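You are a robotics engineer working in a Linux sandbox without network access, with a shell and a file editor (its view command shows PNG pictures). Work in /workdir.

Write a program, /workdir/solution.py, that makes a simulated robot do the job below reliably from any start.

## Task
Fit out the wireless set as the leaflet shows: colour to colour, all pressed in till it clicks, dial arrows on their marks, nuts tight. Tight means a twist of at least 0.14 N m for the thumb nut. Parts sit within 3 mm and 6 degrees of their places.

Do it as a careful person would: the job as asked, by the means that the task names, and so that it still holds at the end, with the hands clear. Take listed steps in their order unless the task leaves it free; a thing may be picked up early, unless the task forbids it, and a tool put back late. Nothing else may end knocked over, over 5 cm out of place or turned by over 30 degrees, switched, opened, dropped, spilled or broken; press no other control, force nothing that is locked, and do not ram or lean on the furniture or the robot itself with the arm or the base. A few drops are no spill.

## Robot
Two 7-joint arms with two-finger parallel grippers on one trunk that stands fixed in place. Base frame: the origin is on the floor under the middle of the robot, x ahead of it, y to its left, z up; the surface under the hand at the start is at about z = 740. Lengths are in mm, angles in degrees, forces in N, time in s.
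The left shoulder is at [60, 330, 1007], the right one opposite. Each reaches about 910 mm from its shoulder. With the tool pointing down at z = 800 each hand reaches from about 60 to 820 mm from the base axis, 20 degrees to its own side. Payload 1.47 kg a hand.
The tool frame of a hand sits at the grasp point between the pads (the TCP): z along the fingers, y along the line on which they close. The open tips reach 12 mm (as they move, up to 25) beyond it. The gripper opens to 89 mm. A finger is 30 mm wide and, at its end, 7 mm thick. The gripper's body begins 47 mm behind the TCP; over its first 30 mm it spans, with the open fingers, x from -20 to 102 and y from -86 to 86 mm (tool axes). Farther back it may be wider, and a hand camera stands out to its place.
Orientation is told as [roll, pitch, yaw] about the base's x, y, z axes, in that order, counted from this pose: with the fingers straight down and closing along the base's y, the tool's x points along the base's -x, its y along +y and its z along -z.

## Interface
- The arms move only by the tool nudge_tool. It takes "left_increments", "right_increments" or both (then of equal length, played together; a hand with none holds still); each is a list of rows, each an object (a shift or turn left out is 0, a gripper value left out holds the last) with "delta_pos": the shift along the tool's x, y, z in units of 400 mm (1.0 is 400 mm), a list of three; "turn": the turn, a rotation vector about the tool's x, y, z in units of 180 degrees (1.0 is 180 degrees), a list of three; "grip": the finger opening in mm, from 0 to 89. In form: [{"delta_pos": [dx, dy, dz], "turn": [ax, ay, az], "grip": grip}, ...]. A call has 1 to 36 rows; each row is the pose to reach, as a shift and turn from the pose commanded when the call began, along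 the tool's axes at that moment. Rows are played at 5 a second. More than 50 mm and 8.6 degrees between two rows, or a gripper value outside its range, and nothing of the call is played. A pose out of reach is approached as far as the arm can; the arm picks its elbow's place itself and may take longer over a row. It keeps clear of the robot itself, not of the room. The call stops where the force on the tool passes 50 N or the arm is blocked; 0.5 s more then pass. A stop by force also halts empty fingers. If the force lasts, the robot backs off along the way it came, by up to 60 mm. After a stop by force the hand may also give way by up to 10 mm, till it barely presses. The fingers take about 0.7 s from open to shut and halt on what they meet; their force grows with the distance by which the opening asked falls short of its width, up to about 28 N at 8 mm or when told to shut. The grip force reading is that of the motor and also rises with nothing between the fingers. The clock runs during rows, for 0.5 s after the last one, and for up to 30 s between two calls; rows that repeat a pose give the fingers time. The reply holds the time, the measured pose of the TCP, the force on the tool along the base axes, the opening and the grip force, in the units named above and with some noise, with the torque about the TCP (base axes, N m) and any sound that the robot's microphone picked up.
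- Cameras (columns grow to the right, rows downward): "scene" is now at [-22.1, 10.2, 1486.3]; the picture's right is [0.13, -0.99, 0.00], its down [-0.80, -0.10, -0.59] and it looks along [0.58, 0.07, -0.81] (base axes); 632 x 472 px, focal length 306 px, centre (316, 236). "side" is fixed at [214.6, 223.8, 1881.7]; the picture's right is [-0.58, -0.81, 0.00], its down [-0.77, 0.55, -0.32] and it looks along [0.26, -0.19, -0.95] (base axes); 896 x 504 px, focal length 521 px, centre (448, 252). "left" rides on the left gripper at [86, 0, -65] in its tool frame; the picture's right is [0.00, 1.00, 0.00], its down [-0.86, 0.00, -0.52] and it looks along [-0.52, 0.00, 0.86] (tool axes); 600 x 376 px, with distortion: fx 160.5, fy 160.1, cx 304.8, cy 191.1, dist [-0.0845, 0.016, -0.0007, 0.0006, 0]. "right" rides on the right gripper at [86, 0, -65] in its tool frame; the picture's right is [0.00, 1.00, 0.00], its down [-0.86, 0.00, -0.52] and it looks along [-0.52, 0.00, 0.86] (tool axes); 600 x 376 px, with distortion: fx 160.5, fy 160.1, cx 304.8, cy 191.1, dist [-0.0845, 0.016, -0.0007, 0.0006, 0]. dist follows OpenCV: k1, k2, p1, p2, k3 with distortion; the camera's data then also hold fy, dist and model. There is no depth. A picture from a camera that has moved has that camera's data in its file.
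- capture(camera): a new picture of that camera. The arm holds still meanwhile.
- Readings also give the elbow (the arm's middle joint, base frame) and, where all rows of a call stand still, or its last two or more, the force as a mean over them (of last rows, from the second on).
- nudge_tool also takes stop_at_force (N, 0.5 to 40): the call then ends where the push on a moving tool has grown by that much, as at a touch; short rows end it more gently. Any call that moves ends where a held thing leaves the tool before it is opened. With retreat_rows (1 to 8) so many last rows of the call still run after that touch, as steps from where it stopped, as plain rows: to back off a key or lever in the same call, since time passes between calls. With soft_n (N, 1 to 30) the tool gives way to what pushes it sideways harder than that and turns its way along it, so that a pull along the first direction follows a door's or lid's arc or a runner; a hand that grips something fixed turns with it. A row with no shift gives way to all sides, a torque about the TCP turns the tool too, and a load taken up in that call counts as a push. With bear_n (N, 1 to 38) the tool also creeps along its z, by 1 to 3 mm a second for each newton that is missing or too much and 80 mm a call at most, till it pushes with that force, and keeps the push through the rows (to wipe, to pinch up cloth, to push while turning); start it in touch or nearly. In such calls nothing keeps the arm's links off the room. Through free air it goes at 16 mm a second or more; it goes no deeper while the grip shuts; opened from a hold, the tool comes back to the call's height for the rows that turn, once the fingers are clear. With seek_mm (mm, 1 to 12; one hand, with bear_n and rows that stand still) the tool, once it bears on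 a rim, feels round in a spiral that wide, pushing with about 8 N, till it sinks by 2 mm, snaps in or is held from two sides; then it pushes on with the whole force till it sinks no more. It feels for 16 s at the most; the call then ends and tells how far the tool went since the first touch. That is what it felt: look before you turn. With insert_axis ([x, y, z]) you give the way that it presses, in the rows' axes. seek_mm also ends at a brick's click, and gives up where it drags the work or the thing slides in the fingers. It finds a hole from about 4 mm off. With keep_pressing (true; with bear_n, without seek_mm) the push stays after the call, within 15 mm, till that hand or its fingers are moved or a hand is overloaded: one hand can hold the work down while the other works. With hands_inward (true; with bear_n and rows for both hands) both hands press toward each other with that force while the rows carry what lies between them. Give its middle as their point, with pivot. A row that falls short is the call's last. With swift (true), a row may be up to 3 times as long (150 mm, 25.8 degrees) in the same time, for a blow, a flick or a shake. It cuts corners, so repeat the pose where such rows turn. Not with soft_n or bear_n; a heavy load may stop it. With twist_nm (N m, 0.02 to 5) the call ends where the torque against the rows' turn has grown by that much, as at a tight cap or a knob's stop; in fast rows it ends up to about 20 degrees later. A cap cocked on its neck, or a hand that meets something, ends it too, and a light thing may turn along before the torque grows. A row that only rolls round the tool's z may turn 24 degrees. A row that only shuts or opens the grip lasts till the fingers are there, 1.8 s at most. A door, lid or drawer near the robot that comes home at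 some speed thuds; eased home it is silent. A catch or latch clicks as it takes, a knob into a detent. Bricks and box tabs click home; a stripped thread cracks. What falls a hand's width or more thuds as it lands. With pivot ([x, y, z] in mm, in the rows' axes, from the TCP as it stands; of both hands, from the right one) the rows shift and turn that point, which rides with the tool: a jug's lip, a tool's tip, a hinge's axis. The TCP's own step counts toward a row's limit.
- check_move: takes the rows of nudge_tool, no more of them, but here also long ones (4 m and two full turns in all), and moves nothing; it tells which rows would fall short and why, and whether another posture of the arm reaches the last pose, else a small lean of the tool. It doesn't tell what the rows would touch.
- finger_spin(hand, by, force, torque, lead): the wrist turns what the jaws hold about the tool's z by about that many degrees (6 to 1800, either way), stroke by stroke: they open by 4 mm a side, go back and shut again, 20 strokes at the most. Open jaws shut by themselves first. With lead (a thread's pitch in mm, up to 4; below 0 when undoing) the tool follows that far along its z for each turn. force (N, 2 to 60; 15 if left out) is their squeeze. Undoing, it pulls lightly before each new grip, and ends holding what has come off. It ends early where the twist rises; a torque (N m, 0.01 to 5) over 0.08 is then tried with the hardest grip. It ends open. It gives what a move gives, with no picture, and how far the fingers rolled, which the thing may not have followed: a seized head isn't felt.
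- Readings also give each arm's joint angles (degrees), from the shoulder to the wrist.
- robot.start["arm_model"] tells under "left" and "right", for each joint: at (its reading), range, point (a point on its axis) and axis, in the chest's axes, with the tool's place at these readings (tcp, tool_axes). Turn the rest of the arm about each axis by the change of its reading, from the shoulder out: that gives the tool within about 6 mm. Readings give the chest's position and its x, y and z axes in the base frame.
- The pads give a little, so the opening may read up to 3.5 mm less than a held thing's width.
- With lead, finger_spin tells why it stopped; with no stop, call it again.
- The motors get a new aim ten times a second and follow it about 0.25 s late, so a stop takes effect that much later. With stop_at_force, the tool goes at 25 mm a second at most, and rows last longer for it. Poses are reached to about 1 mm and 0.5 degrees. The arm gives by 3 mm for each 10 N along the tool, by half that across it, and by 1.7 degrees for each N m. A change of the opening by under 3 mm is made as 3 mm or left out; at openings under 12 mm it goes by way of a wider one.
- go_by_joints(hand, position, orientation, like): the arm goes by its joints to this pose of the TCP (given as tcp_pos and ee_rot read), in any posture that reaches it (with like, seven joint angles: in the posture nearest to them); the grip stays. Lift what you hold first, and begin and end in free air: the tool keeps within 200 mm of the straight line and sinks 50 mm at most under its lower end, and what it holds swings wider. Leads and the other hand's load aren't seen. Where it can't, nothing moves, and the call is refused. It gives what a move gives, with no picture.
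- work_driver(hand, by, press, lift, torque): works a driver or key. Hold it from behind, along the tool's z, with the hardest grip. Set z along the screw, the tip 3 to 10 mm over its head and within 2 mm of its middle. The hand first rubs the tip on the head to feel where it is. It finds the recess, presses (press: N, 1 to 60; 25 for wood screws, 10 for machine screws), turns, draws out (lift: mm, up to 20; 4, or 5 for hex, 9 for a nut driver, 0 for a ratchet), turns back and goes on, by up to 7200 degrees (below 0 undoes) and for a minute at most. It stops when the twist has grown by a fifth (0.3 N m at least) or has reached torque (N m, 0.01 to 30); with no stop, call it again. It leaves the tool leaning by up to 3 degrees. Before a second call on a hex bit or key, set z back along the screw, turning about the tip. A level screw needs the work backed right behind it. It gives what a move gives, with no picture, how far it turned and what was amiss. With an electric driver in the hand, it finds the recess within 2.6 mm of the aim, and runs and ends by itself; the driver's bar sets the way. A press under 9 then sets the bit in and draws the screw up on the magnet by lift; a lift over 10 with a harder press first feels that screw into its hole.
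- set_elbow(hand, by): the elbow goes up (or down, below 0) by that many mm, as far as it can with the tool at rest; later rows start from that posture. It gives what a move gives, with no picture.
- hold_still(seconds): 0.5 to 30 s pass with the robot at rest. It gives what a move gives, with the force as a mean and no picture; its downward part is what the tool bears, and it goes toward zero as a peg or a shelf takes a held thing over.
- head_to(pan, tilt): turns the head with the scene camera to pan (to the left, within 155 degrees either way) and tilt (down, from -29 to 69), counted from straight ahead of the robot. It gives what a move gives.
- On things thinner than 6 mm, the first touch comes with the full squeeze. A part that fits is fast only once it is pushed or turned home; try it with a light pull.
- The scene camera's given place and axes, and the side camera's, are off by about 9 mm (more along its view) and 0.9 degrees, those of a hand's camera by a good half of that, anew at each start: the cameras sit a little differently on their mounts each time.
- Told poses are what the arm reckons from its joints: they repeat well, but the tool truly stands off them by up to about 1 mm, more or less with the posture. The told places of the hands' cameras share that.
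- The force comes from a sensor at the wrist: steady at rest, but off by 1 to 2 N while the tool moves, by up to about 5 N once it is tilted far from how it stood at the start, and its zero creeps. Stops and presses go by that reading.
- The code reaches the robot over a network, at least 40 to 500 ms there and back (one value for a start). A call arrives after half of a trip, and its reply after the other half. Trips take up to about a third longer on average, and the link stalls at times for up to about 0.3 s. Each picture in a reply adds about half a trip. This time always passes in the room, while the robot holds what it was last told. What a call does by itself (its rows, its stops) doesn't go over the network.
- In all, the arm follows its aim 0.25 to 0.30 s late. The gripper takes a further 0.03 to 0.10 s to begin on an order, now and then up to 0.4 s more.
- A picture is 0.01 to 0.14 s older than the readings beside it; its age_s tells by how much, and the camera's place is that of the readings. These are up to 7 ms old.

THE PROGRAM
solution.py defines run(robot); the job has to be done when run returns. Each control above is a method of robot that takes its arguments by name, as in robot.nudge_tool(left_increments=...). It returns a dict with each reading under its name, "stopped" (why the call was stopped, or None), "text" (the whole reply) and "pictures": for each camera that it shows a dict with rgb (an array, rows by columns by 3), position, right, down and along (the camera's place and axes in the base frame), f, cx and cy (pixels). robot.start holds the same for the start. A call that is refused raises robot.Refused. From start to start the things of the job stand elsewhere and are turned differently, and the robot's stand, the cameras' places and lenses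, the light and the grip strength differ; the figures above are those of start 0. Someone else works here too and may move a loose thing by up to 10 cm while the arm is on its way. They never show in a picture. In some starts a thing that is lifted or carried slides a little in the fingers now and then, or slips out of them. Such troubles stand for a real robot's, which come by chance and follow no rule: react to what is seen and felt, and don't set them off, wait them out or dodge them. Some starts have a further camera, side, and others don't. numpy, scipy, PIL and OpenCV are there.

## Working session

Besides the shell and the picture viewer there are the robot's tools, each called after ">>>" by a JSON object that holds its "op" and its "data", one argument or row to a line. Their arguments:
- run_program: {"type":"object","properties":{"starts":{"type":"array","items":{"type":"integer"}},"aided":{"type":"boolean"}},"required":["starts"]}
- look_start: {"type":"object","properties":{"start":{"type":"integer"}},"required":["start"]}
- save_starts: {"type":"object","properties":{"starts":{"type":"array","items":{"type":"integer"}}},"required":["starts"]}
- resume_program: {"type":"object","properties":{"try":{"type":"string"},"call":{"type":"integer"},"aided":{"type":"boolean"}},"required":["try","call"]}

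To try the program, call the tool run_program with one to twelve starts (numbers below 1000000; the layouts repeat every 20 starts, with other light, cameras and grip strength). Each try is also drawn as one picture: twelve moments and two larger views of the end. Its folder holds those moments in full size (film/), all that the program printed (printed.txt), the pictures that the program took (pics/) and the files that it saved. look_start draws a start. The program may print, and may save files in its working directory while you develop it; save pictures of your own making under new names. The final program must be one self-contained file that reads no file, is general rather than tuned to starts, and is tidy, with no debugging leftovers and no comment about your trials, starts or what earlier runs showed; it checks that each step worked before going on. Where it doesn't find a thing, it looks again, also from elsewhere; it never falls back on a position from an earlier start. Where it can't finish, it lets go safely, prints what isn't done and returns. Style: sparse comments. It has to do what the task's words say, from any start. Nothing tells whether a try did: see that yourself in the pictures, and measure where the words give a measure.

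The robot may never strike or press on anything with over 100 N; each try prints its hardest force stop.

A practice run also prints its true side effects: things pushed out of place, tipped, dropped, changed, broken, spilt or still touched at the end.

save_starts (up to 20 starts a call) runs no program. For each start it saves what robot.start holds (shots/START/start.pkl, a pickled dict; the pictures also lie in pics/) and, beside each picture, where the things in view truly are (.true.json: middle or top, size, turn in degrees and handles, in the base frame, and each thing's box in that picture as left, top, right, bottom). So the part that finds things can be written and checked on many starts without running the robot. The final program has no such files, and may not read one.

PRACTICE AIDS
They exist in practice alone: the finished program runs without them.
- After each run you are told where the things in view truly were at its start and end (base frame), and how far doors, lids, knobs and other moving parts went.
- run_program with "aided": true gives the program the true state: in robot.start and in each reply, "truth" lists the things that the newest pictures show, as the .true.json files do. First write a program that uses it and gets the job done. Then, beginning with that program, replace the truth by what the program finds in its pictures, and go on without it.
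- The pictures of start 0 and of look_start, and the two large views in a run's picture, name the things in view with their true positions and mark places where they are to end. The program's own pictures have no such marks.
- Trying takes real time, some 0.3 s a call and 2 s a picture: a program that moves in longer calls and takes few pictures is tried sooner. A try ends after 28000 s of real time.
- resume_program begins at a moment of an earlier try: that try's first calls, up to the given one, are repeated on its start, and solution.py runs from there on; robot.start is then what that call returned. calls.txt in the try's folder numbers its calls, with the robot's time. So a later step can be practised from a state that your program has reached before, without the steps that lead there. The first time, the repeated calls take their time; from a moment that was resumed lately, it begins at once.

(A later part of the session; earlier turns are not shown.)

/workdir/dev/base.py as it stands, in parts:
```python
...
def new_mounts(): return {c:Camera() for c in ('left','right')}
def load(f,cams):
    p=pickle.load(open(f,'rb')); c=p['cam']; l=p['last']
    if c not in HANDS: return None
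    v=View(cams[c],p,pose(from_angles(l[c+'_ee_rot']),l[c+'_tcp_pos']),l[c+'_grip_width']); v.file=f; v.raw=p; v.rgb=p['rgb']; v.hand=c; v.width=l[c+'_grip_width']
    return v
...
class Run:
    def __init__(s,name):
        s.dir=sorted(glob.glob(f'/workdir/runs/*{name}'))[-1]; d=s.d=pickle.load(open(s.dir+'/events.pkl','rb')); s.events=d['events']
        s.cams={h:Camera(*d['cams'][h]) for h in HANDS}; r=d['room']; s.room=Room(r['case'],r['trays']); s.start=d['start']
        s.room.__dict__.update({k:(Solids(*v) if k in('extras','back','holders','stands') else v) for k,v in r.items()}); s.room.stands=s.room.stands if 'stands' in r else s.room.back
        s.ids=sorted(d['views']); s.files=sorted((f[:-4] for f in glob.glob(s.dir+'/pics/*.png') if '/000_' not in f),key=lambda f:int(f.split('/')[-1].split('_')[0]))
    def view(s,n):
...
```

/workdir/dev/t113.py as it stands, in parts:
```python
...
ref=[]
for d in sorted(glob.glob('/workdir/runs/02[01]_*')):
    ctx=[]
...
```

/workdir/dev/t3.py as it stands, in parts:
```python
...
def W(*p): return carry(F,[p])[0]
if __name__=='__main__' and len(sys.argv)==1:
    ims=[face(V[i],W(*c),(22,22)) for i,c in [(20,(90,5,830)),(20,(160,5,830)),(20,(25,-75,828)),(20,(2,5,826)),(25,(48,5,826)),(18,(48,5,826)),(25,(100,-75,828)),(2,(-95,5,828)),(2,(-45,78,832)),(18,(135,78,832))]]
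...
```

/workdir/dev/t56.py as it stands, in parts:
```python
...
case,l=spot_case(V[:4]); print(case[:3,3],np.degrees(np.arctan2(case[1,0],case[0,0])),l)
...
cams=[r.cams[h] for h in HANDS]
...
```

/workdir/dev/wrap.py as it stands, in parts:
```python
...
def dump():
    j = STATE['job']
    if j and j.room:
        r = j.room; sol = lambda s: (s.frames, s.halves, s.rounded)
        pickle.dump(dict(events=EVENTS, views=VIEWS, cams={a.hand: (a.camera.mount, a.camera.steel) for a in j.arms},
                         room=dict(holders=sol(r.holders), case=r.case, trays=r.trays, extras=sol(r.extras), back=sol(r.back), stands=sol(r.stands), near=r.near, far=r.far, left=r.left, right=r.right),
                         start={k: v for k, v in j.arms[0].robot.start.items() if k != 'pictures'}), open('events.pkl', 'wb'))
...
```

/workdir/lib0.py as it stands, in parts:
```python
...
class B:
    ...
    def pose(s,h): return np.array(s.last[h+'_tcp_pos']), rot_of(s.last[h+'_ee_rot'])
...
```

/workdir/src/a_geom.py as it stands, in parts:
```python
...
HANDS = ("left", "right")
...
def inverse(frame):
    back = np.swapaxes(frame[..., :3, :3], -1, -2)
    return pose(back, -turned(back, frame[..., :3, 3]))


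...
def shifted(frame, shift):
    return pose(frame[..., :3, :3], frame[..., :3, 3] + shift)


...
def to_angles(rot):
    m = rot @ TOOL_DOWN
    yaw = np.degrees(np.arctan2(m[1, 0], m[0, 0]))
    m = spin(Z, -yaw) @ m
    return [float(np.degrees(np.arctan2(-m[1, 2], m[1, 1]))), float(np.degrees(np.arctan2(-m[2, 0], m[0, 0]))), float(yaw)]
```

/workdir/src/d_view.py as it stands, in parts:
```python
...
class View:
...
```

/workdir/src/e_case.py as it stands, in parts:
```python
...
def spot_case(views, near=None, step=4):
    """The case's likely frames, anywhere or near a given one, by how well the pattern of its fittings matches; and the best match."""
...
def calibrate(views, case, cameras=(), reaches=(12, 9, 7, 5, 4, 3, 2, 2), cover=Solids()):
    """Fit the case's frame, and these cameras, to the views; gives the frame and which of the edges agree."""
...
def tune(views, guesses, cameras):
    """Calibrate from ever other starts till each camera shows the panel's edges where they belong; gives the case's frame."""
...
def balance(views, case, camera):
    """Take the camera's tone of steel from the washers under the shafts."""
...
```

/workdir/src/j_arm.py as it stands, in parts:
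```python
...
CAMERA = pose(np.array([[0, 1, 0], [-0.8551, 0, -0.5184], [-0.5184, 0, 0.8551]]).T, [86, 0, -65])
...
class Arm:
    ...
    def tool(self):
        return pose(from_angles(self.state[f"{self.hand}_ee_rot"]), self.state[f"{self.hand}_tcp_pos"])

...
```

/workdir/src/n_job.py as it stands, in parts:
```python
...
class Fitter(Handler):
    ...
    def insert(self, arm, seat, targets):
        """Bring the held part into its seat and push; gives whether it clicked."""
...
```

View /workdir/v/a.png

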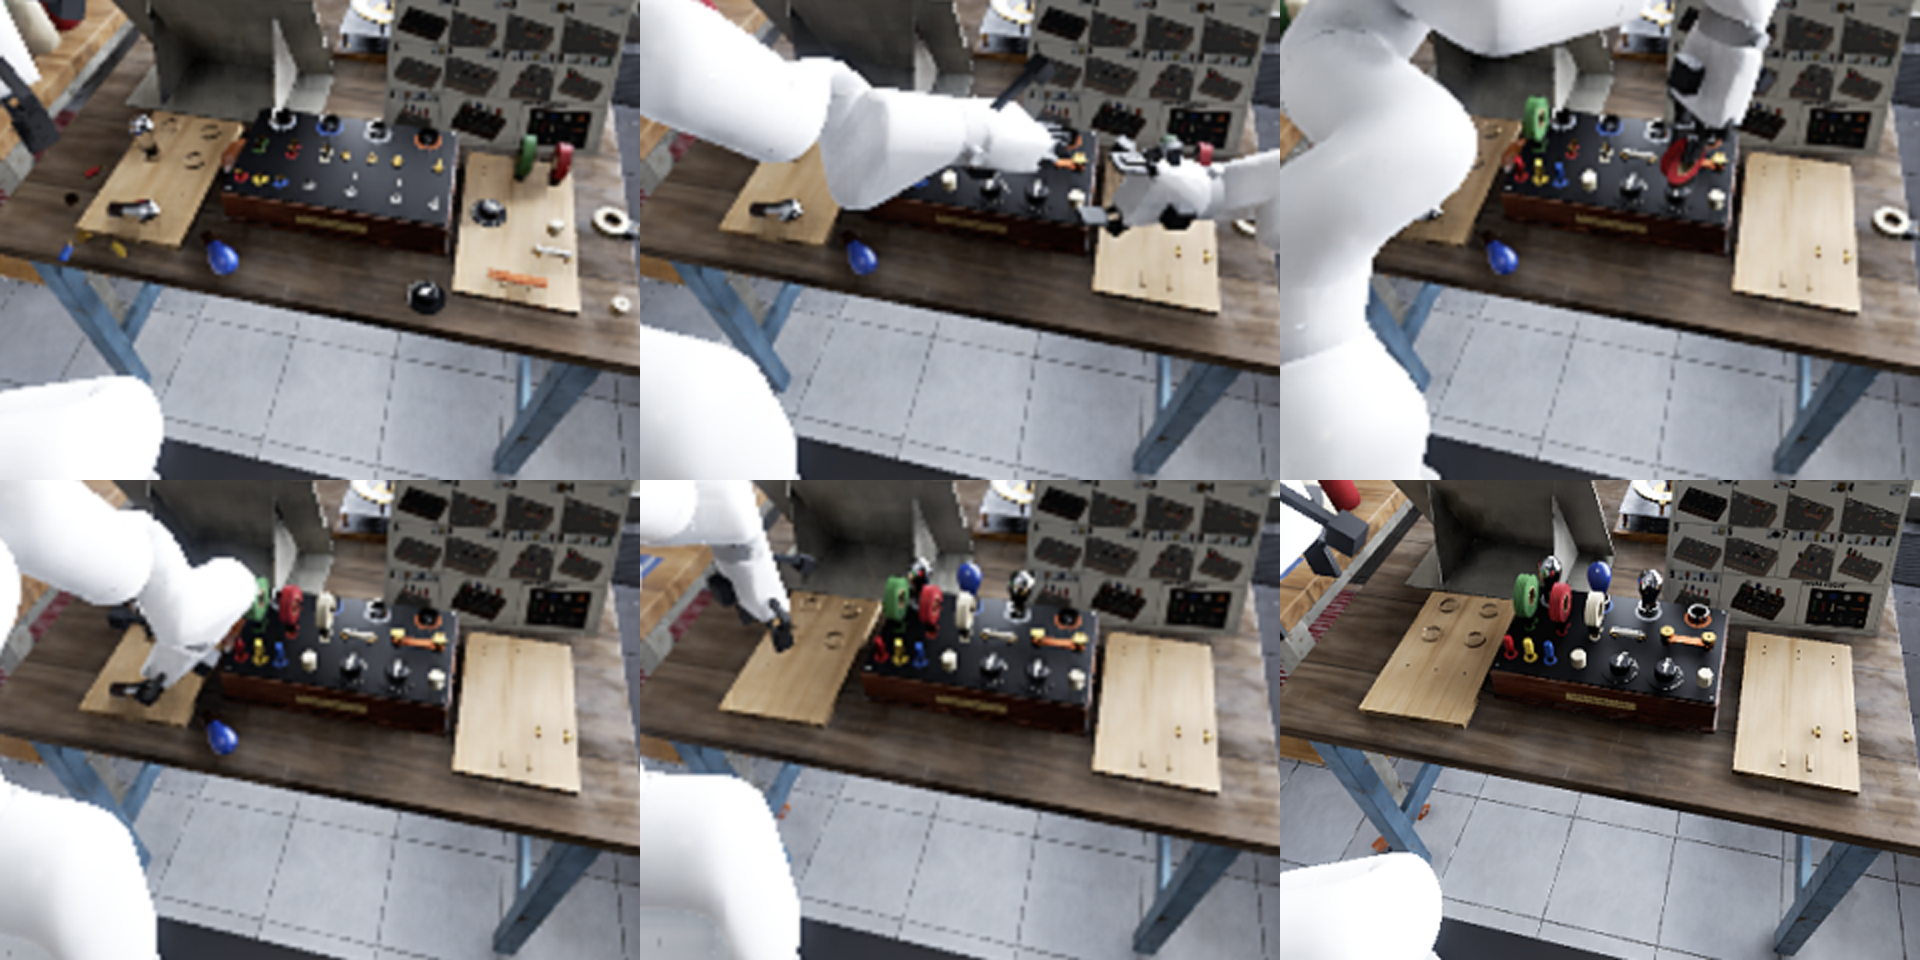

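```bash
cd /workdir && cat > dev/pc.py <<'E'
# pc.py RUN from to [cols] [scale]: the program's pictures between these calls
import sys,glob,json,re,cv2,numpy as np
def pics(run):
    d='/workdir/runs/'+run
    calls=[l.split() for l in open(d+'/calls.txt')]
    fs=sorted((int(f.split('/')[-1].split('_')[0]),f) for f in glob.glob(d+'/pics/*.png'))
    fs=[f for n,f in fs if n>0]
    caps=[(int(c[0]),float(c[1])) for c in calls if c[3]=='capture']
    assert len(caps)==len(fs),(len(caps),len(fs))
    return [(n,t,f) for (n,t),f in zip(caps,fs)]
if __name__=='__main__':
    run,a,b=sys.argv[1],int(sys.argv[2]),int(sys.argv[3])
    cols=int(sys.argv[4]) if len(sys.argv)>4 else 3
    sc=float(sys.argv[5]) if len(sys.argv)>5 else 1
    ims=[]
    for n,t,f in pics(run):
        if a<=n<=b:
            im=cv2.imread(f); j=json.load(open(f[:-3]+'json'))
            im=(255*(im/255.)**0.75).astype(np.uint8)
            im=cv2.resize(im,None,fx=sc,fy=sc,interpolation=cv2.INTER_AREA if sc<1 else cv2.INTER_CUBIC)
            cv2.putText(im,f"{n} {t:.0f}s {f.split('_')[-1][0]} {np.round(j['position']).astype(int).tolist()}",(3,14),0,0.5,(0,255,255),1)
            ims.append(im)
    while len(ims)%cols: ims.append(ims[0]*0)
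    cv2.imwrite('/workdir/v/a.png',np.vstack([np.hstack(ims[i:i+cols]) for i in range(0,len(ims),cols)]))
E
python dev/pc.py 023_start1114 1048 1091 3
```

```text
(no output)
```

View /workdir/v/a.png

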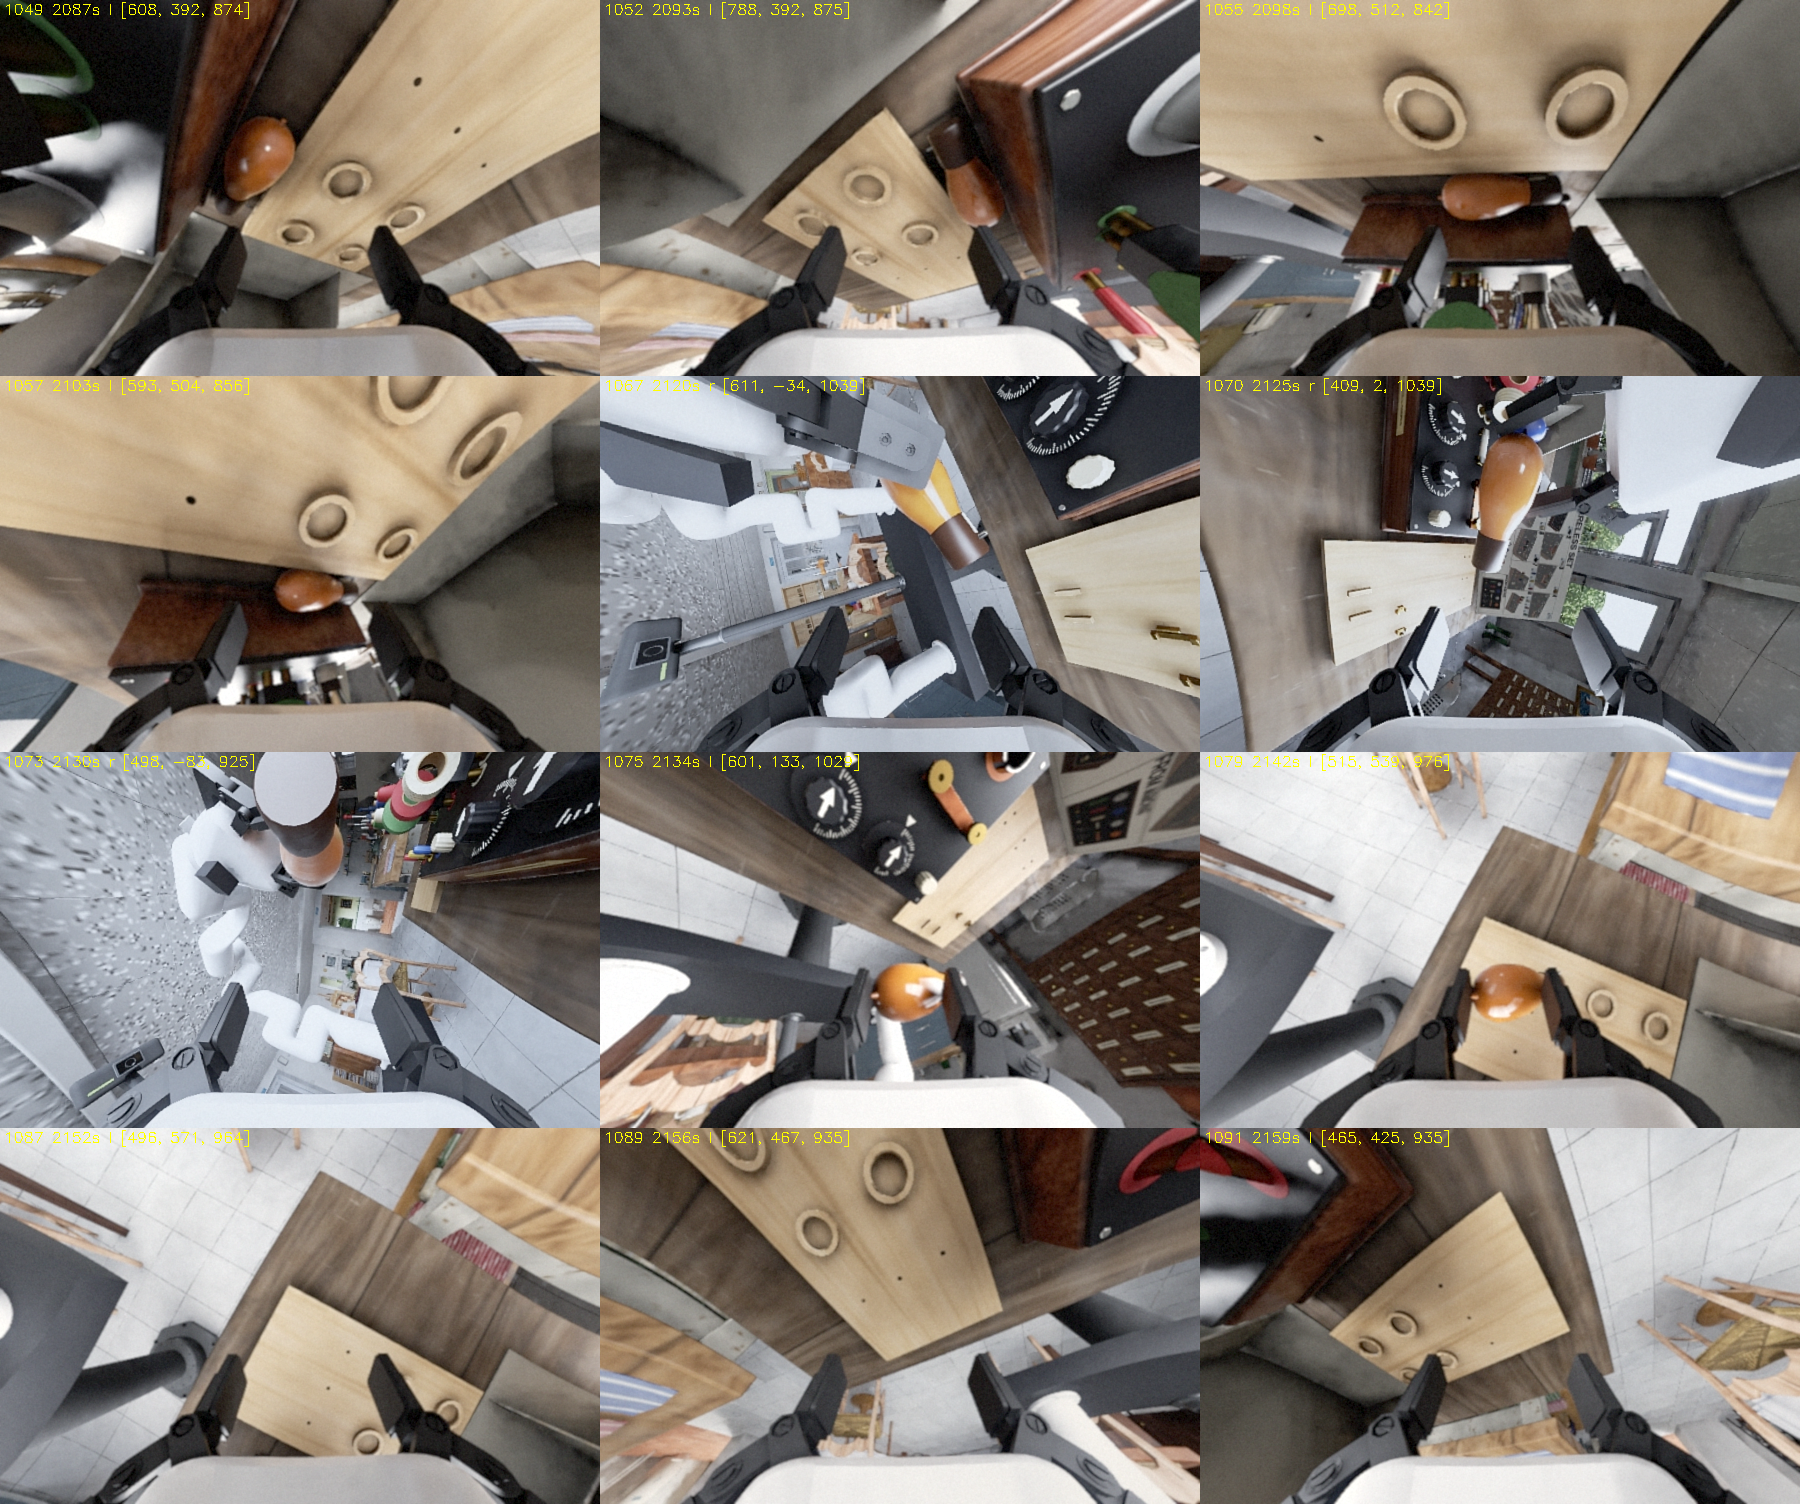

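```bash
cd /workdir && cat src/d_view.py | sed -n 1,100p; sed -n 60,146p src/e_case.py; cat dev/base.py | head -80; cat dev/wrap.py | head -80
```

```text
# ---------------------------------------------------------------- cameras

# hue and its leeway (degrees), least and most saturation, least and most lightness; all against plain steel
TONES = {
    "none": (0, 999, 9, 9, 9, 9), "red": (0, 16, 0.5, 9, -9, 9), "blue": (111, 26, 0.24, 9, -9, 9), "green": (-128, 24, 0.3, 9, -9, 9),
    "yellow": (-82, 9, 0.38, 9, -1.4, 9), "brass": (-65, 13, 0.39, 9, -9, 9), "orange": (-46, 12, 0.46, 9, -1.5, 9),
    "copper": (-37, 10, 0.42, 9, -1.6, 9), "cream": (0, 999, -1, 0.15, -0.85, 9), "silver": (0, 999, -1, 0.125, -9, 9),
    "black": (0, 999, -1, 0.14, -9, -0.6), "hole": (0, 999, -1, 9, -9, -0.7), "brown": (-18, 19, 0.14, 0.65, -9, -0.75),
    "pine": (-59, 13, 0.13, 0.42, -0.55, 9), "wood": (-45, 30, 0.11, 0.45, -9, 9), "white": (0, 999, -1, 0.2, -0.7, 9),
    "mirror": (0, 999, -1, 0.17, -9, 9)}
PAINTS, TONE_TABLE = list(TONES), np.array(list(TONES.values()), np.float32).T


def tone(rgb):
    red, green, blue = np.moveaxis(np.log(rgb + np.float32(10)), -1, 0)
    return np.array([(red + green + blue) / 3, red - green, blue - green])


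def detail(image, fine, coarse):
    return cv2.GaussianBlur(image, (0, 0), fine) - cv2.GaussianBlur(image, (0, 0), coarse)


def ramp(value, width):
    return np.clip(0.5 + value / width, 0, 1)


@dataclass(eq=False)
class Camera:
    """How a camera sits off its told place, and the tone in which it shows steel."""
    mount: np.ndarray = field(default_factory=pose)
    steel: tuple = (5.0, 0.0, 0.0)


class View:
    def __init__(self, camera, picture, tool, width):
        axes = np.column_stack([picture["right"], picture["down"], picture["along"]])
        self.told = pose(Rotation.from_matrix(axes).as_matrix(), picture["position"])
        self.camera, self.tool, self.gripper = camera, tool, gripper_solids(width).grown(1.0).moved(tool)
        self.image = np.asarray(picture["rgb"], np.uint8)
        self.focus = np.array([picture["f"], picture.get("fy", picture["f"])], float)
        self.centre = np.array([picture["cx"], picture["cy"]], float) - 0.5
        self.lens = np.array(picture.get("dist", np.zeros(5)), float)

    @property
    def frame(self):
        return self.told @ self.camera.mount

    @property
    def eye(self):
        return self.frame[:3, 3]

    def project(self, points):
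        frame = self.frame
        local = (points - frame[:3, 3]) @ frame[:3, :3]
        depth = np.maximum(local[..., 2], 1e-3)
        x, y = np.clip(local[..., 0] / depth, -5, 5), np.clip(local[..., 1] / depth, -5, 5)
        k1, k2, p1, p2, k3 = self.lens
        r2 = x * x + y * y
        gain = 1 + r2 * (k1 + r2 * (k2 + r2 * k3))
        u = x * gain + 2 * p1 * x * y + p2 * (r2 + 2 * x * x)
        v = y * gain + 2 * p2 * x * y + p1 * (r2 + 2 * y * y)
        return np.stack([u, v], axis=-1) * self.focus + self.centre

    def shows(self, points, cover=Solids()):
        """Whether points lie in the picture, hidden neither by the cover nor by the camera's own gripper."""
        pixels, size = self.project(points), np.array(self.image.shape[1::-1])
        good = (unit(points - self.eye) @ self.frame[:3, 2] > 0.3) & np.all((pixels > 4) & (pixels < size - 5), axis=-1)
        good[good] = ~(cover + self.gripper).hide(points[good], self.eye)
        return good

    @cached_property
    def glitter(self):
        """How restless the picture is about each pixel."""
        return cv2.GaussianBlur(np.abs(detail(tone(self.image)[0], 0.6, 1.6)), (0, 0), 1.5)

    def sample(self, pixels, layer=None):
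        flat, layer = np.asarray(pixels, np.float32).reshape(-1, 2), self.image if layer is None else layer
        grid = np.r_[flat, np.zeros((1024 - len(flat) % 1024, 2), np.float32)].reshape(-1, 1024, 2)
        values = cv2.remap(layer, grid, None, cv2.INTER_LINEAR, borderMode=cv2.BORDER_REPLICATE).reshape(-1, *layer.shape[2:])
        return values[:len(flat)].reshape(np.shape(pixels)[:-1] + layer.shape[2:]).astype(np.float32)

    def tones(self, pixels):
        return [layer - np.float32(steel) for layer, steel in zip(tone(self.sample(pixels)), self.camera.steel)]

    def paint(self, pixels, paints):
        """How well, from 0 to 1, the pixels have these paints (indices into PAINTS)."""
        light, a, b = self.tones(pixels)
        hue, saturation = np.degrees(np.arctan2(b, a)), np.hypot(a, b)
        middle, leeway, pale, vivid, dark, bright = TONE_TABLE[:, paints]
        tint = 0.22 * np.clip(-light, 0, 0.7) * ramp(0.012 - 0.8 * a - 0.6 * b, 0.03)  # wood colours cream in the shade
        vivid = vivid + tint * (paints == PAINTS.index("cream"))
        redder = 9 * np.clip(-light - 0.4, 0, 1.6) * (paints == PAINTS.index("brass"))
        yellower = 110 * np.clip(saturation - 0.36, 0, 0.12) * (paints == PAINTS.index("brown"))
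        middle, leeway = middle + redder - yellower, leeway + redder + yellower
        mirror = paints == PAINTS.index("mirror")
        lively = np.where(mirror, ramp(self.sample(pixels, self.glitter) - 0.045, 0.05), 1) if mirror.any() else 1
        return (lively * ramp(leeway - np.abs(hue - middle), 10) * ramp(np.minimum(saturation - pale, vivid - saturation), 0.1)
                * ramp(np.minimum(light - dark, bright - light), 0.6))


    normals = along[..., ::-1] * (1, -1)
    return pixels, normals * np.sign(dot(normals, view.project(points + 0.1 * outward) - pixels))[..., None]


def strongest(strength, offsets):
    """The offset of each row's peak, to a fraction of a step, and its height (0 at a row's end)."""
    strength = ndimage.gaussian_filter1d(strength, 1.0, axis=1)
    peak, rows = strength.argmax(axis=1), np.arange(len(strength))
    k = np.clip(peak, 1, len(offsets) - 2)
    a, b, c = strength[rows, k - 1], strength[rows, k], strength[rows, k + 1]
    fraction = np.clip(0.5 * (a - c) / np.minimum(a - 2 * b + c, -1e-6), -1, 1)
    return offsets[k] + fraction * (offsets[1] - offsets[0]), np.where(k == peak, b, 0)


def panel_edges(view, case, reach, cover=Solids()):
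    """Rim points of the fittings (case frame) with the edges that the picture shows near them."""
    ring = circle(24)
    rims = [(x, y, z, r) for _, x, y, r, z, _, _ in FITTINGS]
    if reach < 4:
        rims += [(x, y, top, r) for _, x, y, _, _, r, top in FITTINGS if r > 5]
    rims = np.array(rims)
    points = (rims[:, None, :3] + rims[:, None, 3:] * ring).reshape(-1, 3)
    outward = np.tile(ring, (len(rims), 1))
    eye = carry(inverse(case), [view.eye])[0]
    far_side = dot(outward, unit(eye - points)) < 0.1
    world, out = carry(case, points), outward @ case[:3, :3].T
    good = (far_side | (points[:, 2] < 825)) & (np.linalg.norm(points - eye, axis=1) < 300)
    good &= ~(POSTS + cover).hide(points + 0.3 * Z - 1.2 * outward * (points[:, 2:] < 825), eye) & view.shows(world)
    pixels, normals = edge_normals(view, world[good], np.cross(Z, out[good]), out[good])
    offsets = np.arange(-reach - 1, reach + 1.01, 0.5)
    profile = view.sample(pixels[:, None] + normals[:, None] * offsets[:, None])
    drop = profile[:, :-4] - profile[:, 4:]
    shift, height = strongest(np.linalg.norm(drop, axis=2) * (drop.max(axis=2) > -drop.min(axis=2)), offsets[2:-2])
    found = height > 25
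    return points[good][found], (pixels + normals * shift[:, None])[found], normals[found]


def calibrate(views, case, cameras=(), reaches=(12, 9, 7, 5, 4, 3, 2, 2), cover=Solids()):
    """Fit the case's frame, and these cameras, to the views; gives the frame and which of the edges agree."""
    def apply(x):
        for camera, six in zip(cameras, x[4:].reshape(-1, 6)):
            camera.mount = twist(six)
        return case @ twist([x[0], x[1], 0, 0, 0, x[2]])

    def misfit(x):
        frame = apply(x)
        errors = [dot(view.project(carry(frame, points)) - pixels, normals) + x[3] for view, (points, pixels, normals) in zip(views, edges)]
        return np.concatenate(errors + [x / spread])

    spread = np.r_[np.multiply((1, 1, 0.1), reaches[0] ** 2 / 7), 0.3, np.tile([6, 6, 10, 0.7, 0.7, 0.7], len(cameras))]
    x = np.concatenate([np.zeros(4)] + [untwist(camera.mount) for camera in cameras])
    for reach in reaches:
        edges = [panel_edges(view, apply(x), reach, cover) for view in views]
        fit = least_squares(misfit, x, loss="cauchy", f_scale=max(0.3, reach / 6), max_nfev=8, x_scale=spread)
        x = fit.x
    return apply(x), np.abs(fit.fun[:-len(x)]) < 0.6


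def tune(views, guesses, cameras):
    """Calibrate from ever other starts till each camera shows the panel's edges where they belong; gives the case's frame."""
    dice, results = np.random.default_rng(0), []
    for tries in range(20):
        case = calibrate(views, guesses[tries % len(guesses)], cameras)[0]
        agreeing = np.array([calibrate([view], case, (), (2,))[1].sum() for view in views])
        counts = np.array([np.average(np.r_[agreeing, 0], weights=[view.camera is camera for view in views] + [0.01]) for camera in cameras])
        results.append((counts.min(), case, [camera.mount for camera in cameras]))
        if counts.min() > 260:
            break
        guesses = [case] if counts.max() > 260 else guesses
        for camera in itertools.compress(cameras, counts <= 260):
            camera.mount = pose(pos=dice.normal(0, 8, 3))
    count, case, mounts = max(results, key=lambda result: result[0])
    if count < 160:
        raise Trouble("the panel was not recognised")
    for camera, mount in zip(cameras, mounts):
        camera.mount = mount
    return case


def balance(views, case, camera):
    """Take the camera's tone of steel from the washers under the shafts."""
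    washers = carry(case, np.concatenate([circle(16) * 5.7 + (x, y, 821) for x, y in KNOB_SHAFTS + DIAL_SHAFTS]))
    colours = [view.sample(view.project(washers[view.shows(washers, POSTS.moved(case)) & (np.linalg.norm(washers - view.eye, axis=1) < 240)]))
               for view in views if view.camera is camera]
    camera.steel = tone(np.median(np.concatenate(colours), axis=0))


import pickle,glob,time,sys,json,os
for _f in sorted(glob.glob('/workdir/src/*.py')):
    exec(compile(open(_f).read(),_f,'exec'))
np.set_printoptions(precision=2,suppress=True,linewidth=170)
def new_mounts(): return {c:Camera() for c in ('left','right')}
def load(f,cams):
    p=pickle.load(open(f,'rb')); c=p['cam']; l=p['last']
    if c not in HANDS: return None
    v=View(cams[c],p,pose(from_angles(l[c+'_ee_rot']),l[c+'_tcp_pos']),l[c+'_grip_width']); v.file=f; v.raw=p; v.rgb=p['rgb']; v.hand=c; v.width=l[c+'_grip_width']
    return v
def ortho(v,F,x0,x1,y0,y1,z,s):
    xs,ys=np.meshgrid(np.arange(x0,x1,1/s),np.arange(y1,y0,-1/s))
    P=carry(F,np.stack([xs,ys,xs*0+z],-1).reshape(-1,3)).reshape(xs.shape+(3,))
    return v.sample(v.project(P))
def save(f,rgb): cv2.imwrite(f,np.clip(rgb,0,255).astype(np.uint8)[...,::-1])
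def tile(ims,cols):
    H=max(i.shape[0] for i in ims); W=max(i.shape[1] for i in ims)
    ims=[cv2.copyMakeBorder(np.ascontiguousarray(i),0,H-i.shape[0],0,W-i.shape[1],cv2.BORDER_CONSTANT) for i in ims]
    while len(ims)%cols: ims.append(ims[0]*0)
    return np.vstack([np.hstack(ims[r:r+cols]) for r in range(0,len(ims),cols)])

def dataset(n,kinds=('low',)):
    M,F=pickle.load(open(f'/workdir/ds/cal{n}.pkl','rb'))
    V=[load(f,M) for f in sorted(glob.glob(f'/workdir/ds/{n}/shot_*.pkl')) if any(k in f for k in kinds)]
    V=[v for v in V if v]
    T=pickle.load(open(f'/workdir/ds/truth{n}.pkl','rb'))
    return V,F,T

def draw(v,shape,frame,R=None,size=160,g=.7,label=''):
    c=frame[:3,3]; R=R or np.abs(shape.skin[:,:3]).max()*1.35+4; s=size/2/R
    d=unit(c-v.eye); r=unit(np.cross(d,Z)); u=np.cross(r,d)
    xs,ys=np.meshgrid((np.arange(size)-size/2)/s,(size/2-np.arange(size))/s)
    im=cv2.remap(v.rgb,v.project(c+xs[...,None]*r+ys[...,None]*u).astype(np.float32),None,cv2.INTER_CUBIC); im=(255*(im/255.)**g).astype(np.uint8)
    P=sightlines(shape,frame[None],v,Solids())[1]-v.eye; P=P/(P@d)[:,None]*np.linalg.norm(c-v.eye)
    for x,y in zip(P@r,P@u): cv2.circle(im,(int((size/2+x*s)*16),int((size/2-y*s)*16)),10,(0,255,0),-1,cv2.LINE_AA,4)
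    if label: cv2.putText(im,label,(2,11),0,.38,(255,0,255),1)
    return im
def kind_of(name):
    for k in SHAPES:
        if k in name: return k
def nearest_views(V,c,cover,n=6):
    W=[v for v in V if v.shows(c[None]+8*Z,cover)[0]]
    return sorted(W,key=lambda v:np.linalg.norm(v.eye-c))[:n]

class Run:
    def __init__(s,name):
        s.dir=sorted(glob.glob(f'/workdir/runs/*{name}'))[-1]; d=s.d=pickle.load(open(s.dir+'/events.pkl','rb')); s.events=d['events']
        s.cams={h:Camera(*d['cams'][h]) for h in HANDS}; r=d['room']; s.room=Room(r['case'],r['trays']); s.start=d['start']
        s.room.__dict__.update({k:(Solids(*v) if k in('extras','back','holders','stands') else v) for k,v in r.items()}); s.room.stands=s.room.stands if 'stands' in r else s.room.back
        s.ids=sorted(d['views']); s.files=sorted((f[:-4] for f in glob.glob(s.dir+'/pics/*.png') if '/000_' not in f),key=lambda f:int(f.split('/')[-1].split('_')[0]))
    def view(s,n):
        h,tool,w=s.d['views'][n]; f=s.files[s.ids.index(n)]; assert f.endswith(h); p=json.load(open(f+'.json')); p['rgb']=cv2.imread(f+'.png')[...,::-1].copy()
        v=View(s.cams[h],p,tool,w); v.n=n; v.rgb=v.image; v.hand=h; v.width=w; return v
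    def views(s,a,b): return [s.view(n) for n in s.ids if a<n<=b]
    def named(s,name): return [e for e in s.events if e['name']==name]
    def parts(s,e): return [Part(KINDS[k],f,sc,True if st else None) for _,k,f,sc,st in e['parts']]
def zoom(v,c,R,size=330,g=.7,label=''):
    s=size/2/R; d=unit(c-v.eye); r=unit(np.cross(d,Z)); u=np.cross(r,d)
    xs,ys=np.meshgrid((np.arange(size)-size/2)/s,(size/2-np.arange(size))/s)
    im=cv2.remap(v.rgb,v.project(c+xs[...,None]*r+ys[...,None]*u).astype(np.float32),None,cv2.INTER_CUBIC); im=(255*(im/255.)**g).astype(np.uint8)
    if label: cv2.putText(im,label,(2,11),0,.38,(255,0,255),1)
    return im
def arms_of(r):
    class R: start=r.start
    st=dict(r.start,clicks=0); return [Arm(R,h,st) for h in HANDS]
def put(arm,q,w):
    st=arm.state; t=arm.kin.forward(np.array(q,float))[0]; st[arm.hand+'_joint angles']=q; st[arm.hand+'_ee_rot']=to_angles(t[:3,:3]); st[arm.hand+'_tcp_pos']=t[:3,3]; st[arm.hand+'_grip_width']=w
def wire(v,solids,im=None,col=(0,255,0)):
    im=v.image.copy() if im is None else im
    for f,h,rd in zip(solids.frames,solids.halves,solids.rounded):
        if rd: L=[np.c_[circle(40)[:,:2]*h[0],np.full(40,s*h[2])] for s in (-1,1)]
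        else:
            c=np.array(list(itertools.product((-1,1),repeat=3)))*h; L=[np.linspace(c[i],c[j],150) for i in range(8) for j in range(i) if bin(i^j).count('1')==1]
        P=carry(f,np.concatenate(L)); P=P[unit(P-v.eye)@v.frame[:3,2]>.3]
        for x,y in v.project(P):
            if 0<=x<600 and 0<=y<376: im[int(y),int(x)]=col
    return im


# ================================================================ DEV WRAPPER
import os, pickle, time, traceback, functools
np.set_printoptions(precision=1, suppress=True, linewidth=200)
LOG = open('log.txt', 'w'); EVENTS = []; DEPTH = [0]; STATE = {'n': 0, 't': 0, 'truth': [], 'job': None}
def log(*a): print(' ' * DEPTH[0] + ' '.join(map(str, a)), file=LOG, flush=True)
def claim(n=40):
    for k in range(n):
        try: os.close(os.open(f'/tmp/claim_{k}', os.O_CREAT | os.O_EXCL)); return k
        except FileExistsError: pass
    return 0
class Proxy:
    def __init__(s, r): s.r = r; s.start = r.start; s.Refused = r.Refused
    def __getattr__(s, name):
        def f(**kw):
            t = time.time(); STATE['n'] += 1
            if STATE['t'] > 4800: raise RuntimeError('too long')
            try: r = getattr(s.r, name)(**kw)
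            except s.r.Refused as e:
                log('REFUSED', name, str(e)[:90], *([np.round(kw['like']), 'from', np.round(STATE['q' + kw['hand']])] if 'like' in kw else [])); raise
            if r.get('truth'): STATE['truth'] = r['truth']
            if name == 'capture': return r
            STATE['t'] = r['time']; STATE.update({'q' + h: r[h + '_joint angles'] for h in HANDS})
            if 'like' in kw and np.abs(np.subtract(kw['like'], STATE['q' + kw['hand']])).max() > 8: log('STRAYED', np.round(kw['like']), np.round(STATE['q' + kw['hand']]))
            h = kw.get('hand') or ('left' if 'left_increments' in kw else 'right')
            extra = [l[:110] for l in r['text'].split('\n') if l and not l.startswith(('left_', 'right_', 'time', 'chest', 'head pan', 'stopped', 'truth')) and 'joints allow' not in l and 'camera moved' not in l]
            opts = {k: v for k, v in kw.items() if k in ('stop_at_force', 'bear_n', 'seek_mm', 'twist_nm', 'by')}
            log(f"#{STATE['n']} {name[:5]} {h[0]} t={r['time']:.0f}", np.array(r[h + '_tcp_pos']), np.round(r[h + '_ee_rot']), 'F', np.array(r[h + '_contact_force']), 'g', r[h + '_grip_width'],
                opts or '', (r['stopped'] or '').replace('stopped in row','row').replace('; the commanded pose is now the measured one','').replace(' hand)',')')[:70], extra or '', '%.0fs' % (time.time() - t))
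            return r
        return f
def fr(f):
    if f is None: return 'None'
    return f"{f[:3, 3]} z{(f[:3, 2] * 100).round().astype(int)} x{np.degrees(np.arctan2(f[1, 0], f[0, 0])):.0f}"
def truth_of(part):
    if part.frame is None: return ''
    c = [t for t in STATE['truth'] if 'centre' in t and part.kind.name in t['name']]
    if not c: return ''
    t = min(c, key=lambda t: np.linalg.norm(t['centre'] - part.frame[:3, 3]))
    return f"| T-off {np.array(t['centre']) - part.frame[:3, 3]} " + ' '.join(f'{k}={t[k]}' for k in t if k in ('turn', 'tilt', 'turn_deg', 'tilt_deg', 'yaw'))
def brief(x):
    if isinstance(x, Part): return f'<{x.kind.name} {fr(x.frame)} s={x.score:.2f} {truth_of(x)}>'
    if isinstance(x, Arm): return x.hand + (' ' + brief(x.load) if x.load else '')
    if isinstance(x, Seat): return f'seat {x.kind.name}'
    if isinstance(x, Grip): return f'grip {x.arm.hand} w{x.width:.0f} {fr(x.frame)}'
    if isinstance(x, Move): return f'move {x.cost:.1f} {[brief(g) for g in x.grips]} -> {fr(x.target)} {"SEAT" if x.seat else "REST"}'
    if isinstance(x, View): return f'v{x.n}'
    if isinstance(x, Kind): return x.name
    if isinstance(x, np.ndarray): return fr(x) if x.shape == (4, 4) else str(x) if x.size < 5 else f'arr{x.shape}'
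    if isinstance(x, (list, tuple)): return '[' + ' '.join(map(brief, x[:5])) + ']'
    if isinstance(x, float): return f'{x:.2f}'
    if isinstance(x, Solids): return ''
    return str(x)[:60]
def plain(x):
    if isinstance(x, Part): return ('part', x.kind.name, x.frame, x.score, x.seat is not None)
    if isinstance(x, Arm): return ('arm', x.hand, x.tool, x.width, x.hold, plain(x.load), x.q)
    if isinstance(x, View): return ('view', x.n)
    if isinstance(x, Seat): return ('seat', x.kind.name, x.frame)
    if isinstance(x, Kind): return ('kind', x.name)
    if isinstance(x, Grip): return ('grip', x.arm.hand, x.frame, x.width)
    if isinstance(x, Move): return ('move', x.cost, plain(x.grips), x.target, x.seat is not None)
    if isinstance(x, (list, tuple)): return [plain(y) for y in x]
    if isinstance(x, Solids): return None
    return x
def dump():
    j = STATE['job']
    if j and j.room:
        r = j.room; sol = lambda s: (s.frames, s.halves, s.rounded)
        pickle.dump(dict(events=EVENTS, views=VIEWS, cams={a.hand: (a.camera.mount, a.camera.steel) for a in j.arms},
                         room=dict(holders=sol(r.holders), case=r.case, trays=r.trays, extras=sol(r.extras), back=sol(r.back), stands=sol(r.stands), near=r.near, far=r.far, left=r.left, right=r.right),
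                         start={k: v for k, v in j.arms[0].robot.start.items() if k != 'pictures'}), open('events.pkl', 'wb'))
def traced(owner, name, after=True):
    f = getattr(owner, name) if owner else globals()[name]
    @functools.wraps(f)
    def g(*a, **k):
        args = a[1:] if owner else a
        if owner in (Fitter, Lookout, Handler): STATE['job'] = a[0]
        before = [brief(x) for x in args]; log('>', name, *before); DEPTH[0] += 1; c = time.process_time()
        ev = dict(name=name, n0=STATE['n'], args=plain(args), parts=plain(STATE['job'].parts) if STATE['job'] else None); EVENTS.append(ev)
```

```bash
cd /workdir && cat > dev/clean.py <<'E'
# loader for runs of the clean program (no events.pkl)
exec(open('/workdir/dev/base.py').read())
sys.path.insert(0,'/workdir/dev')
from pc import pics
class Clean:
    def __init__(s,run):
        s.p=pics(run); s.cams=new_mounts(); s.by={n:(t,f) for n,t,f in s.p}
        cf=f'/tmp/cal_{run}.pkl'
        if os.path.exists(cf):
            m,s.case=pickle.load(open(cf,'rb'))
            for h in HANDS: s.cams[h].mount,s.cams[h].steel=m[h]
        else:
            V=[s.view(n) for n,_,_ in s.p[:14]]
            g=spot_case(V[:4])[0][0]; P=V[4:]
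            s.case=tune(P,[spot_case(P)[0][0],g],list(s.cams.values()))
            for c in s.cams.values(): balance(P,s.case,c)
            pickle.dump(({h:(c.mount,c.steel) for h,c in s.cams.items()},s.case),open(cf,'wb'))
    def view(s,n,w=89):
        t,f=s.by[n]; h=f.split('_')[-1][:-4]; p=json.load(open(f[:-3]+'json')); p['rgb']=cv2.imread(f)[...,::-1].copy()
        told=pose(Rotation.from_matrix(np.column_stack([p['right'],p['down'],p['along']])).as_matrix(),p['position'])
        v=View(s.cams[h],p,told@inverse(CAMERA),w); v.n=n; v.t=t; v.rgb=v.image; v.hand=h; v.width=w; return v
E
cat > dev/t120.py <<'E'
exec(open('/workdir/dev/clean.py').read())
r=Clean(sys.argv[1]); print(r.case[:3,3])
moved=shifted(r.case,np.array([1,18,0]))
for n,t,f in r.p:
    if t<int(sys.argv[2]) or t>int(sys.argv[3]): continue
    v=r.view(n)
    a=[calibrate([v],c,(),(3,2))[1].sum() for c in (r.case,moved)]
    if max(a)>60: print(n,t,v.hand[0],a,end=' | ')
E
python dev/t120.py 023_start1114 1100 2200
```

```text
[650.84 172.14   0.  ]
503 1122.3 l [np.int64(233), np.int64(16)] | 553 1197.1 l [np.int64(246), np.int64(16)] | 579 1244.5 r [np.int64(71), np.int64(3)] | 622 1323.1 l [np.int64(205), np.int64(24)] | 678 1428.4 l [np.int64(84), np.int64(4)] | 681 1432.5 l [np.int64(242), np.int64(23)] | 698 1460.3 l [np.int64(61), np.int64(16)] | 724 1513.6 l [np.int64(65), np.int64(14)] | 727 1517.6 l [np.int64(248), np.int64(26)] | 774 1615.2 r [np.int64(63), np.int64(5)] | 775 1615.5 r [np.int64(64), np.int64(5)] | 802 1659.1 l [np.int64(224), np.int64(18)] | 819 1693.6 l [np.int64(70), np.int64(16)] | 888 1815.4 l [np.int64(120), np.int64(6)] | 961 1931.2 l [np.int64(124), np.int64(25)] | 976 1961.7 l [np.int64(61), np.int64(11)] | 1026 2050.9 l [np.int64(126), np.int64(16)] | 1096 2166.4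 l [np.int64(124), np.int64(27)] | 1099 2170.6 l [np.int64(118), np.int64(12)] | 1101 2172.6 l [np.int64(113), np.int64(14)] | 1103 2175.3 l [np.int64(69), np.int64(10)] | 1110 2182.9 l [np.int64(71), np.int64(3)] | 1112 2184.3 l [np.int64(74), np.int64(16)] | 
```

```bash
cd /workdir && sed -i 's/a=\[calibrate(\[v\],c,(),(3,2))\[1\].sum() for/a=[int(calibrate([v],c,(),(3,2))[1].sum()) for/' dev/t120.py && python dev/t120.py 023_start1114 2180 2600
```

```text
[650.84 172.14   0.  ]
1110 2182.9 l [71, 3] | 1112 2184.3 l [74, 16] | 1124 2201.7 r [177, 34] | 1126 2204.1 r [232, 47] | 1128 2205.4 r [155, 27] | 1130 2206.7 r [84, 12] | 1136 2211.8 r [135, 7] | 1138 2213.2 r [129, 20] | 1140 2214.6 r [75, 4] | 1150 2230.7 l [180, 19] | 1153 2234.9 l [137, 15] | 1155 2236.5 l [81, 15] | 1161 2242.6 l [62, 5] | 1163 2244.8 l [83, 10] | 1166 2248.3 l [136, 28] | 1177 2260.9 r [71, 11] | 1200 2284.9 l [148, 22] | 1203 2287.7 l [140, 16] | 1205 2289.9 l [109, 9] | 1214 2297.8 l [89, 11] | 1216 2299.3 l [81, 17] | 1228 2313.8 r [131, 21] | 1230 2316.2 r [168, 24] | 1232 2317.6 r [87, 11] | 1242 2325.9 r [91, 6] | 1254 2341.1 l [108, 19] | 1257 2344.9 l [9, 116] | 1259 2347.6 l [8, 73] | 1266 2354.6 l [5, 82] | 1268 2356.7 l [5, 86] | 1280 2370.2 r [26, 174] | 1282 2371.8 r [41, 216] | 1284 2373.1 r [15, 173] | 1286 2374.4 r [13, 88] | 1292 2379.4 r [19, 120] | 1294 2380.8 r [21, 134] | 1306 2400.0 l [21, 171] | 1309 2403.4 l [28, 120] | 1311 2404.8 l [7, 73] | 1317 2409.9 l [6, 69] | 1319 2411.3 l [10, 69] | 1322 2414.7 l [16, 136] | 1333 2426.9 r [20, 65] | 1345 2437.3 r [11, 68] | 1356 2450.6 l [19, 146] | 1359 2454.8 l [22, 160] | 1361 2456.2 l [11, 112] | 1368 2462.5 l [5, 68] | 1370 2463.8 l [15, 71] | 1372 2465.3 l [16, 93] | 1384 2479.6 r [20, 132] | 1386 2482.0 r [17, 134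] | 1388 2483.4 r [8, 86] | 1398 2492.8 r [13, 77] | 
```

```bash
cd /workdir && sed -n 1248,1262p runs/023_start1114/calls.txt; python dev/pc.py 023_start1114 1250 1263 3; cat > dev/t121.py <<'E'
exec(open('/workdir/dev/clean.py').read())
r=Clean('023_start1114')
for n,t,f in r.p:
    if 1225<n<1265 or 1092<n<1106: v=r.view(n); print(n,t,f.split('/')[-1],v.tool[:3,3],np.round(to_angles(v.tool[:3,:3])))
E
python dev/t121.py
```

```text
1248 2330.1 s capture
1249 2331.5 s go_by_joints
1250 2331.6 s capture
1251 2335.6 s go_by_joints
1252 2338.8 s go_by_joints
1253 2341.0 s go_by_joints
1254 2341.1 s capture
1255 2342.6 s go_by_joints
1256 2344.8 s go_by_joints
1257 2344.9 s capture
1258 2347.5 s go_by_joints
1259 2347.6 s capture
1260 2349.4 s go_by_joints
1261 2349.5 s capture
1262 2351.4 s go_by_joints
1093 2163.4 1176_left.png [534.55 547.07 875.62] [   0.   -4. -120.]
1096 2166.4 1179_left.png [652.3  345.47 887.44] [   0.   29. -180.]
1099 2170.6 1182_left.png [552.2  345.47 887.44] [   0.   29. -180.]
1101 2172.6 1184_left.png [452.36 345.41 886.81] [   0.   29. -180.]
1103 2175.3 1186_left.png [352.03 345.45 887.64] [   0.   29. -180.]
1105 2177.2 1188_left.png [352.36 525.37 886.9 ] [ -0.  29. 180.]
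1228 2313.8 1312_right.png [668.82  96.06 886.72] [  -0.   15. -180.]
1230 2316.2 1314_right.png [569.28  96.71 886.15] [   0.   15. -180.]
1232 2317.6 1316_right.png [468.92  96.3  885.94] [ -0.  15. 180.]
1234 2319.0 1318_right.png [368.49  96.58 886.1 ] [  -0.   15. -180.]
1236 2320.7 1320_right.png [369.06 -82.99 886.32] [  -0.   15. -180.]
1238 2322.8 1322_right.png [469.37 -83.58 886.01] [  -0.   15. -180.]
1240 2324.3 1324_right.png [569.1  -83.16 886.21] [  -0.   15. -180.]
1242 2325.9 1326_right.png [669.62 -83.5  886.35] [   0.   15. -180.]
1244 2327.3 1328_right.png [ 668.8  -263.4   886.61] [ -0.  16. 180.]
1246 2328.7 1330_right.png [ 568.73 -262.28  886.17] [   0.   15. -180.]
1248 2330.1 1332_right.png [ 468.58 -262.57  886.71] [ -0.  15. 180.]
1250 2331.6 1334_right.png [ 368.89 -262.43  885.89] [  0.  15. 180.]
1254 2341.1 1338_left.png [652.07 346.45 888.02] [   0.   29. -180.]
1257 2344.9 1341_left.png [452.2  345.98 887.15] [  0.  29. 180.]
1259 2347.6 1343_left.png [352.5  346.28 887.3 ] [ -0.  29. 180.]
1261 2349.5 1345_left.png [352.76 525.47 887.76] [ -0.  29. 180.]
1264 2353.1 1348_left.png [452.67 525.36 887.23] [  0.  30. 180.]
```

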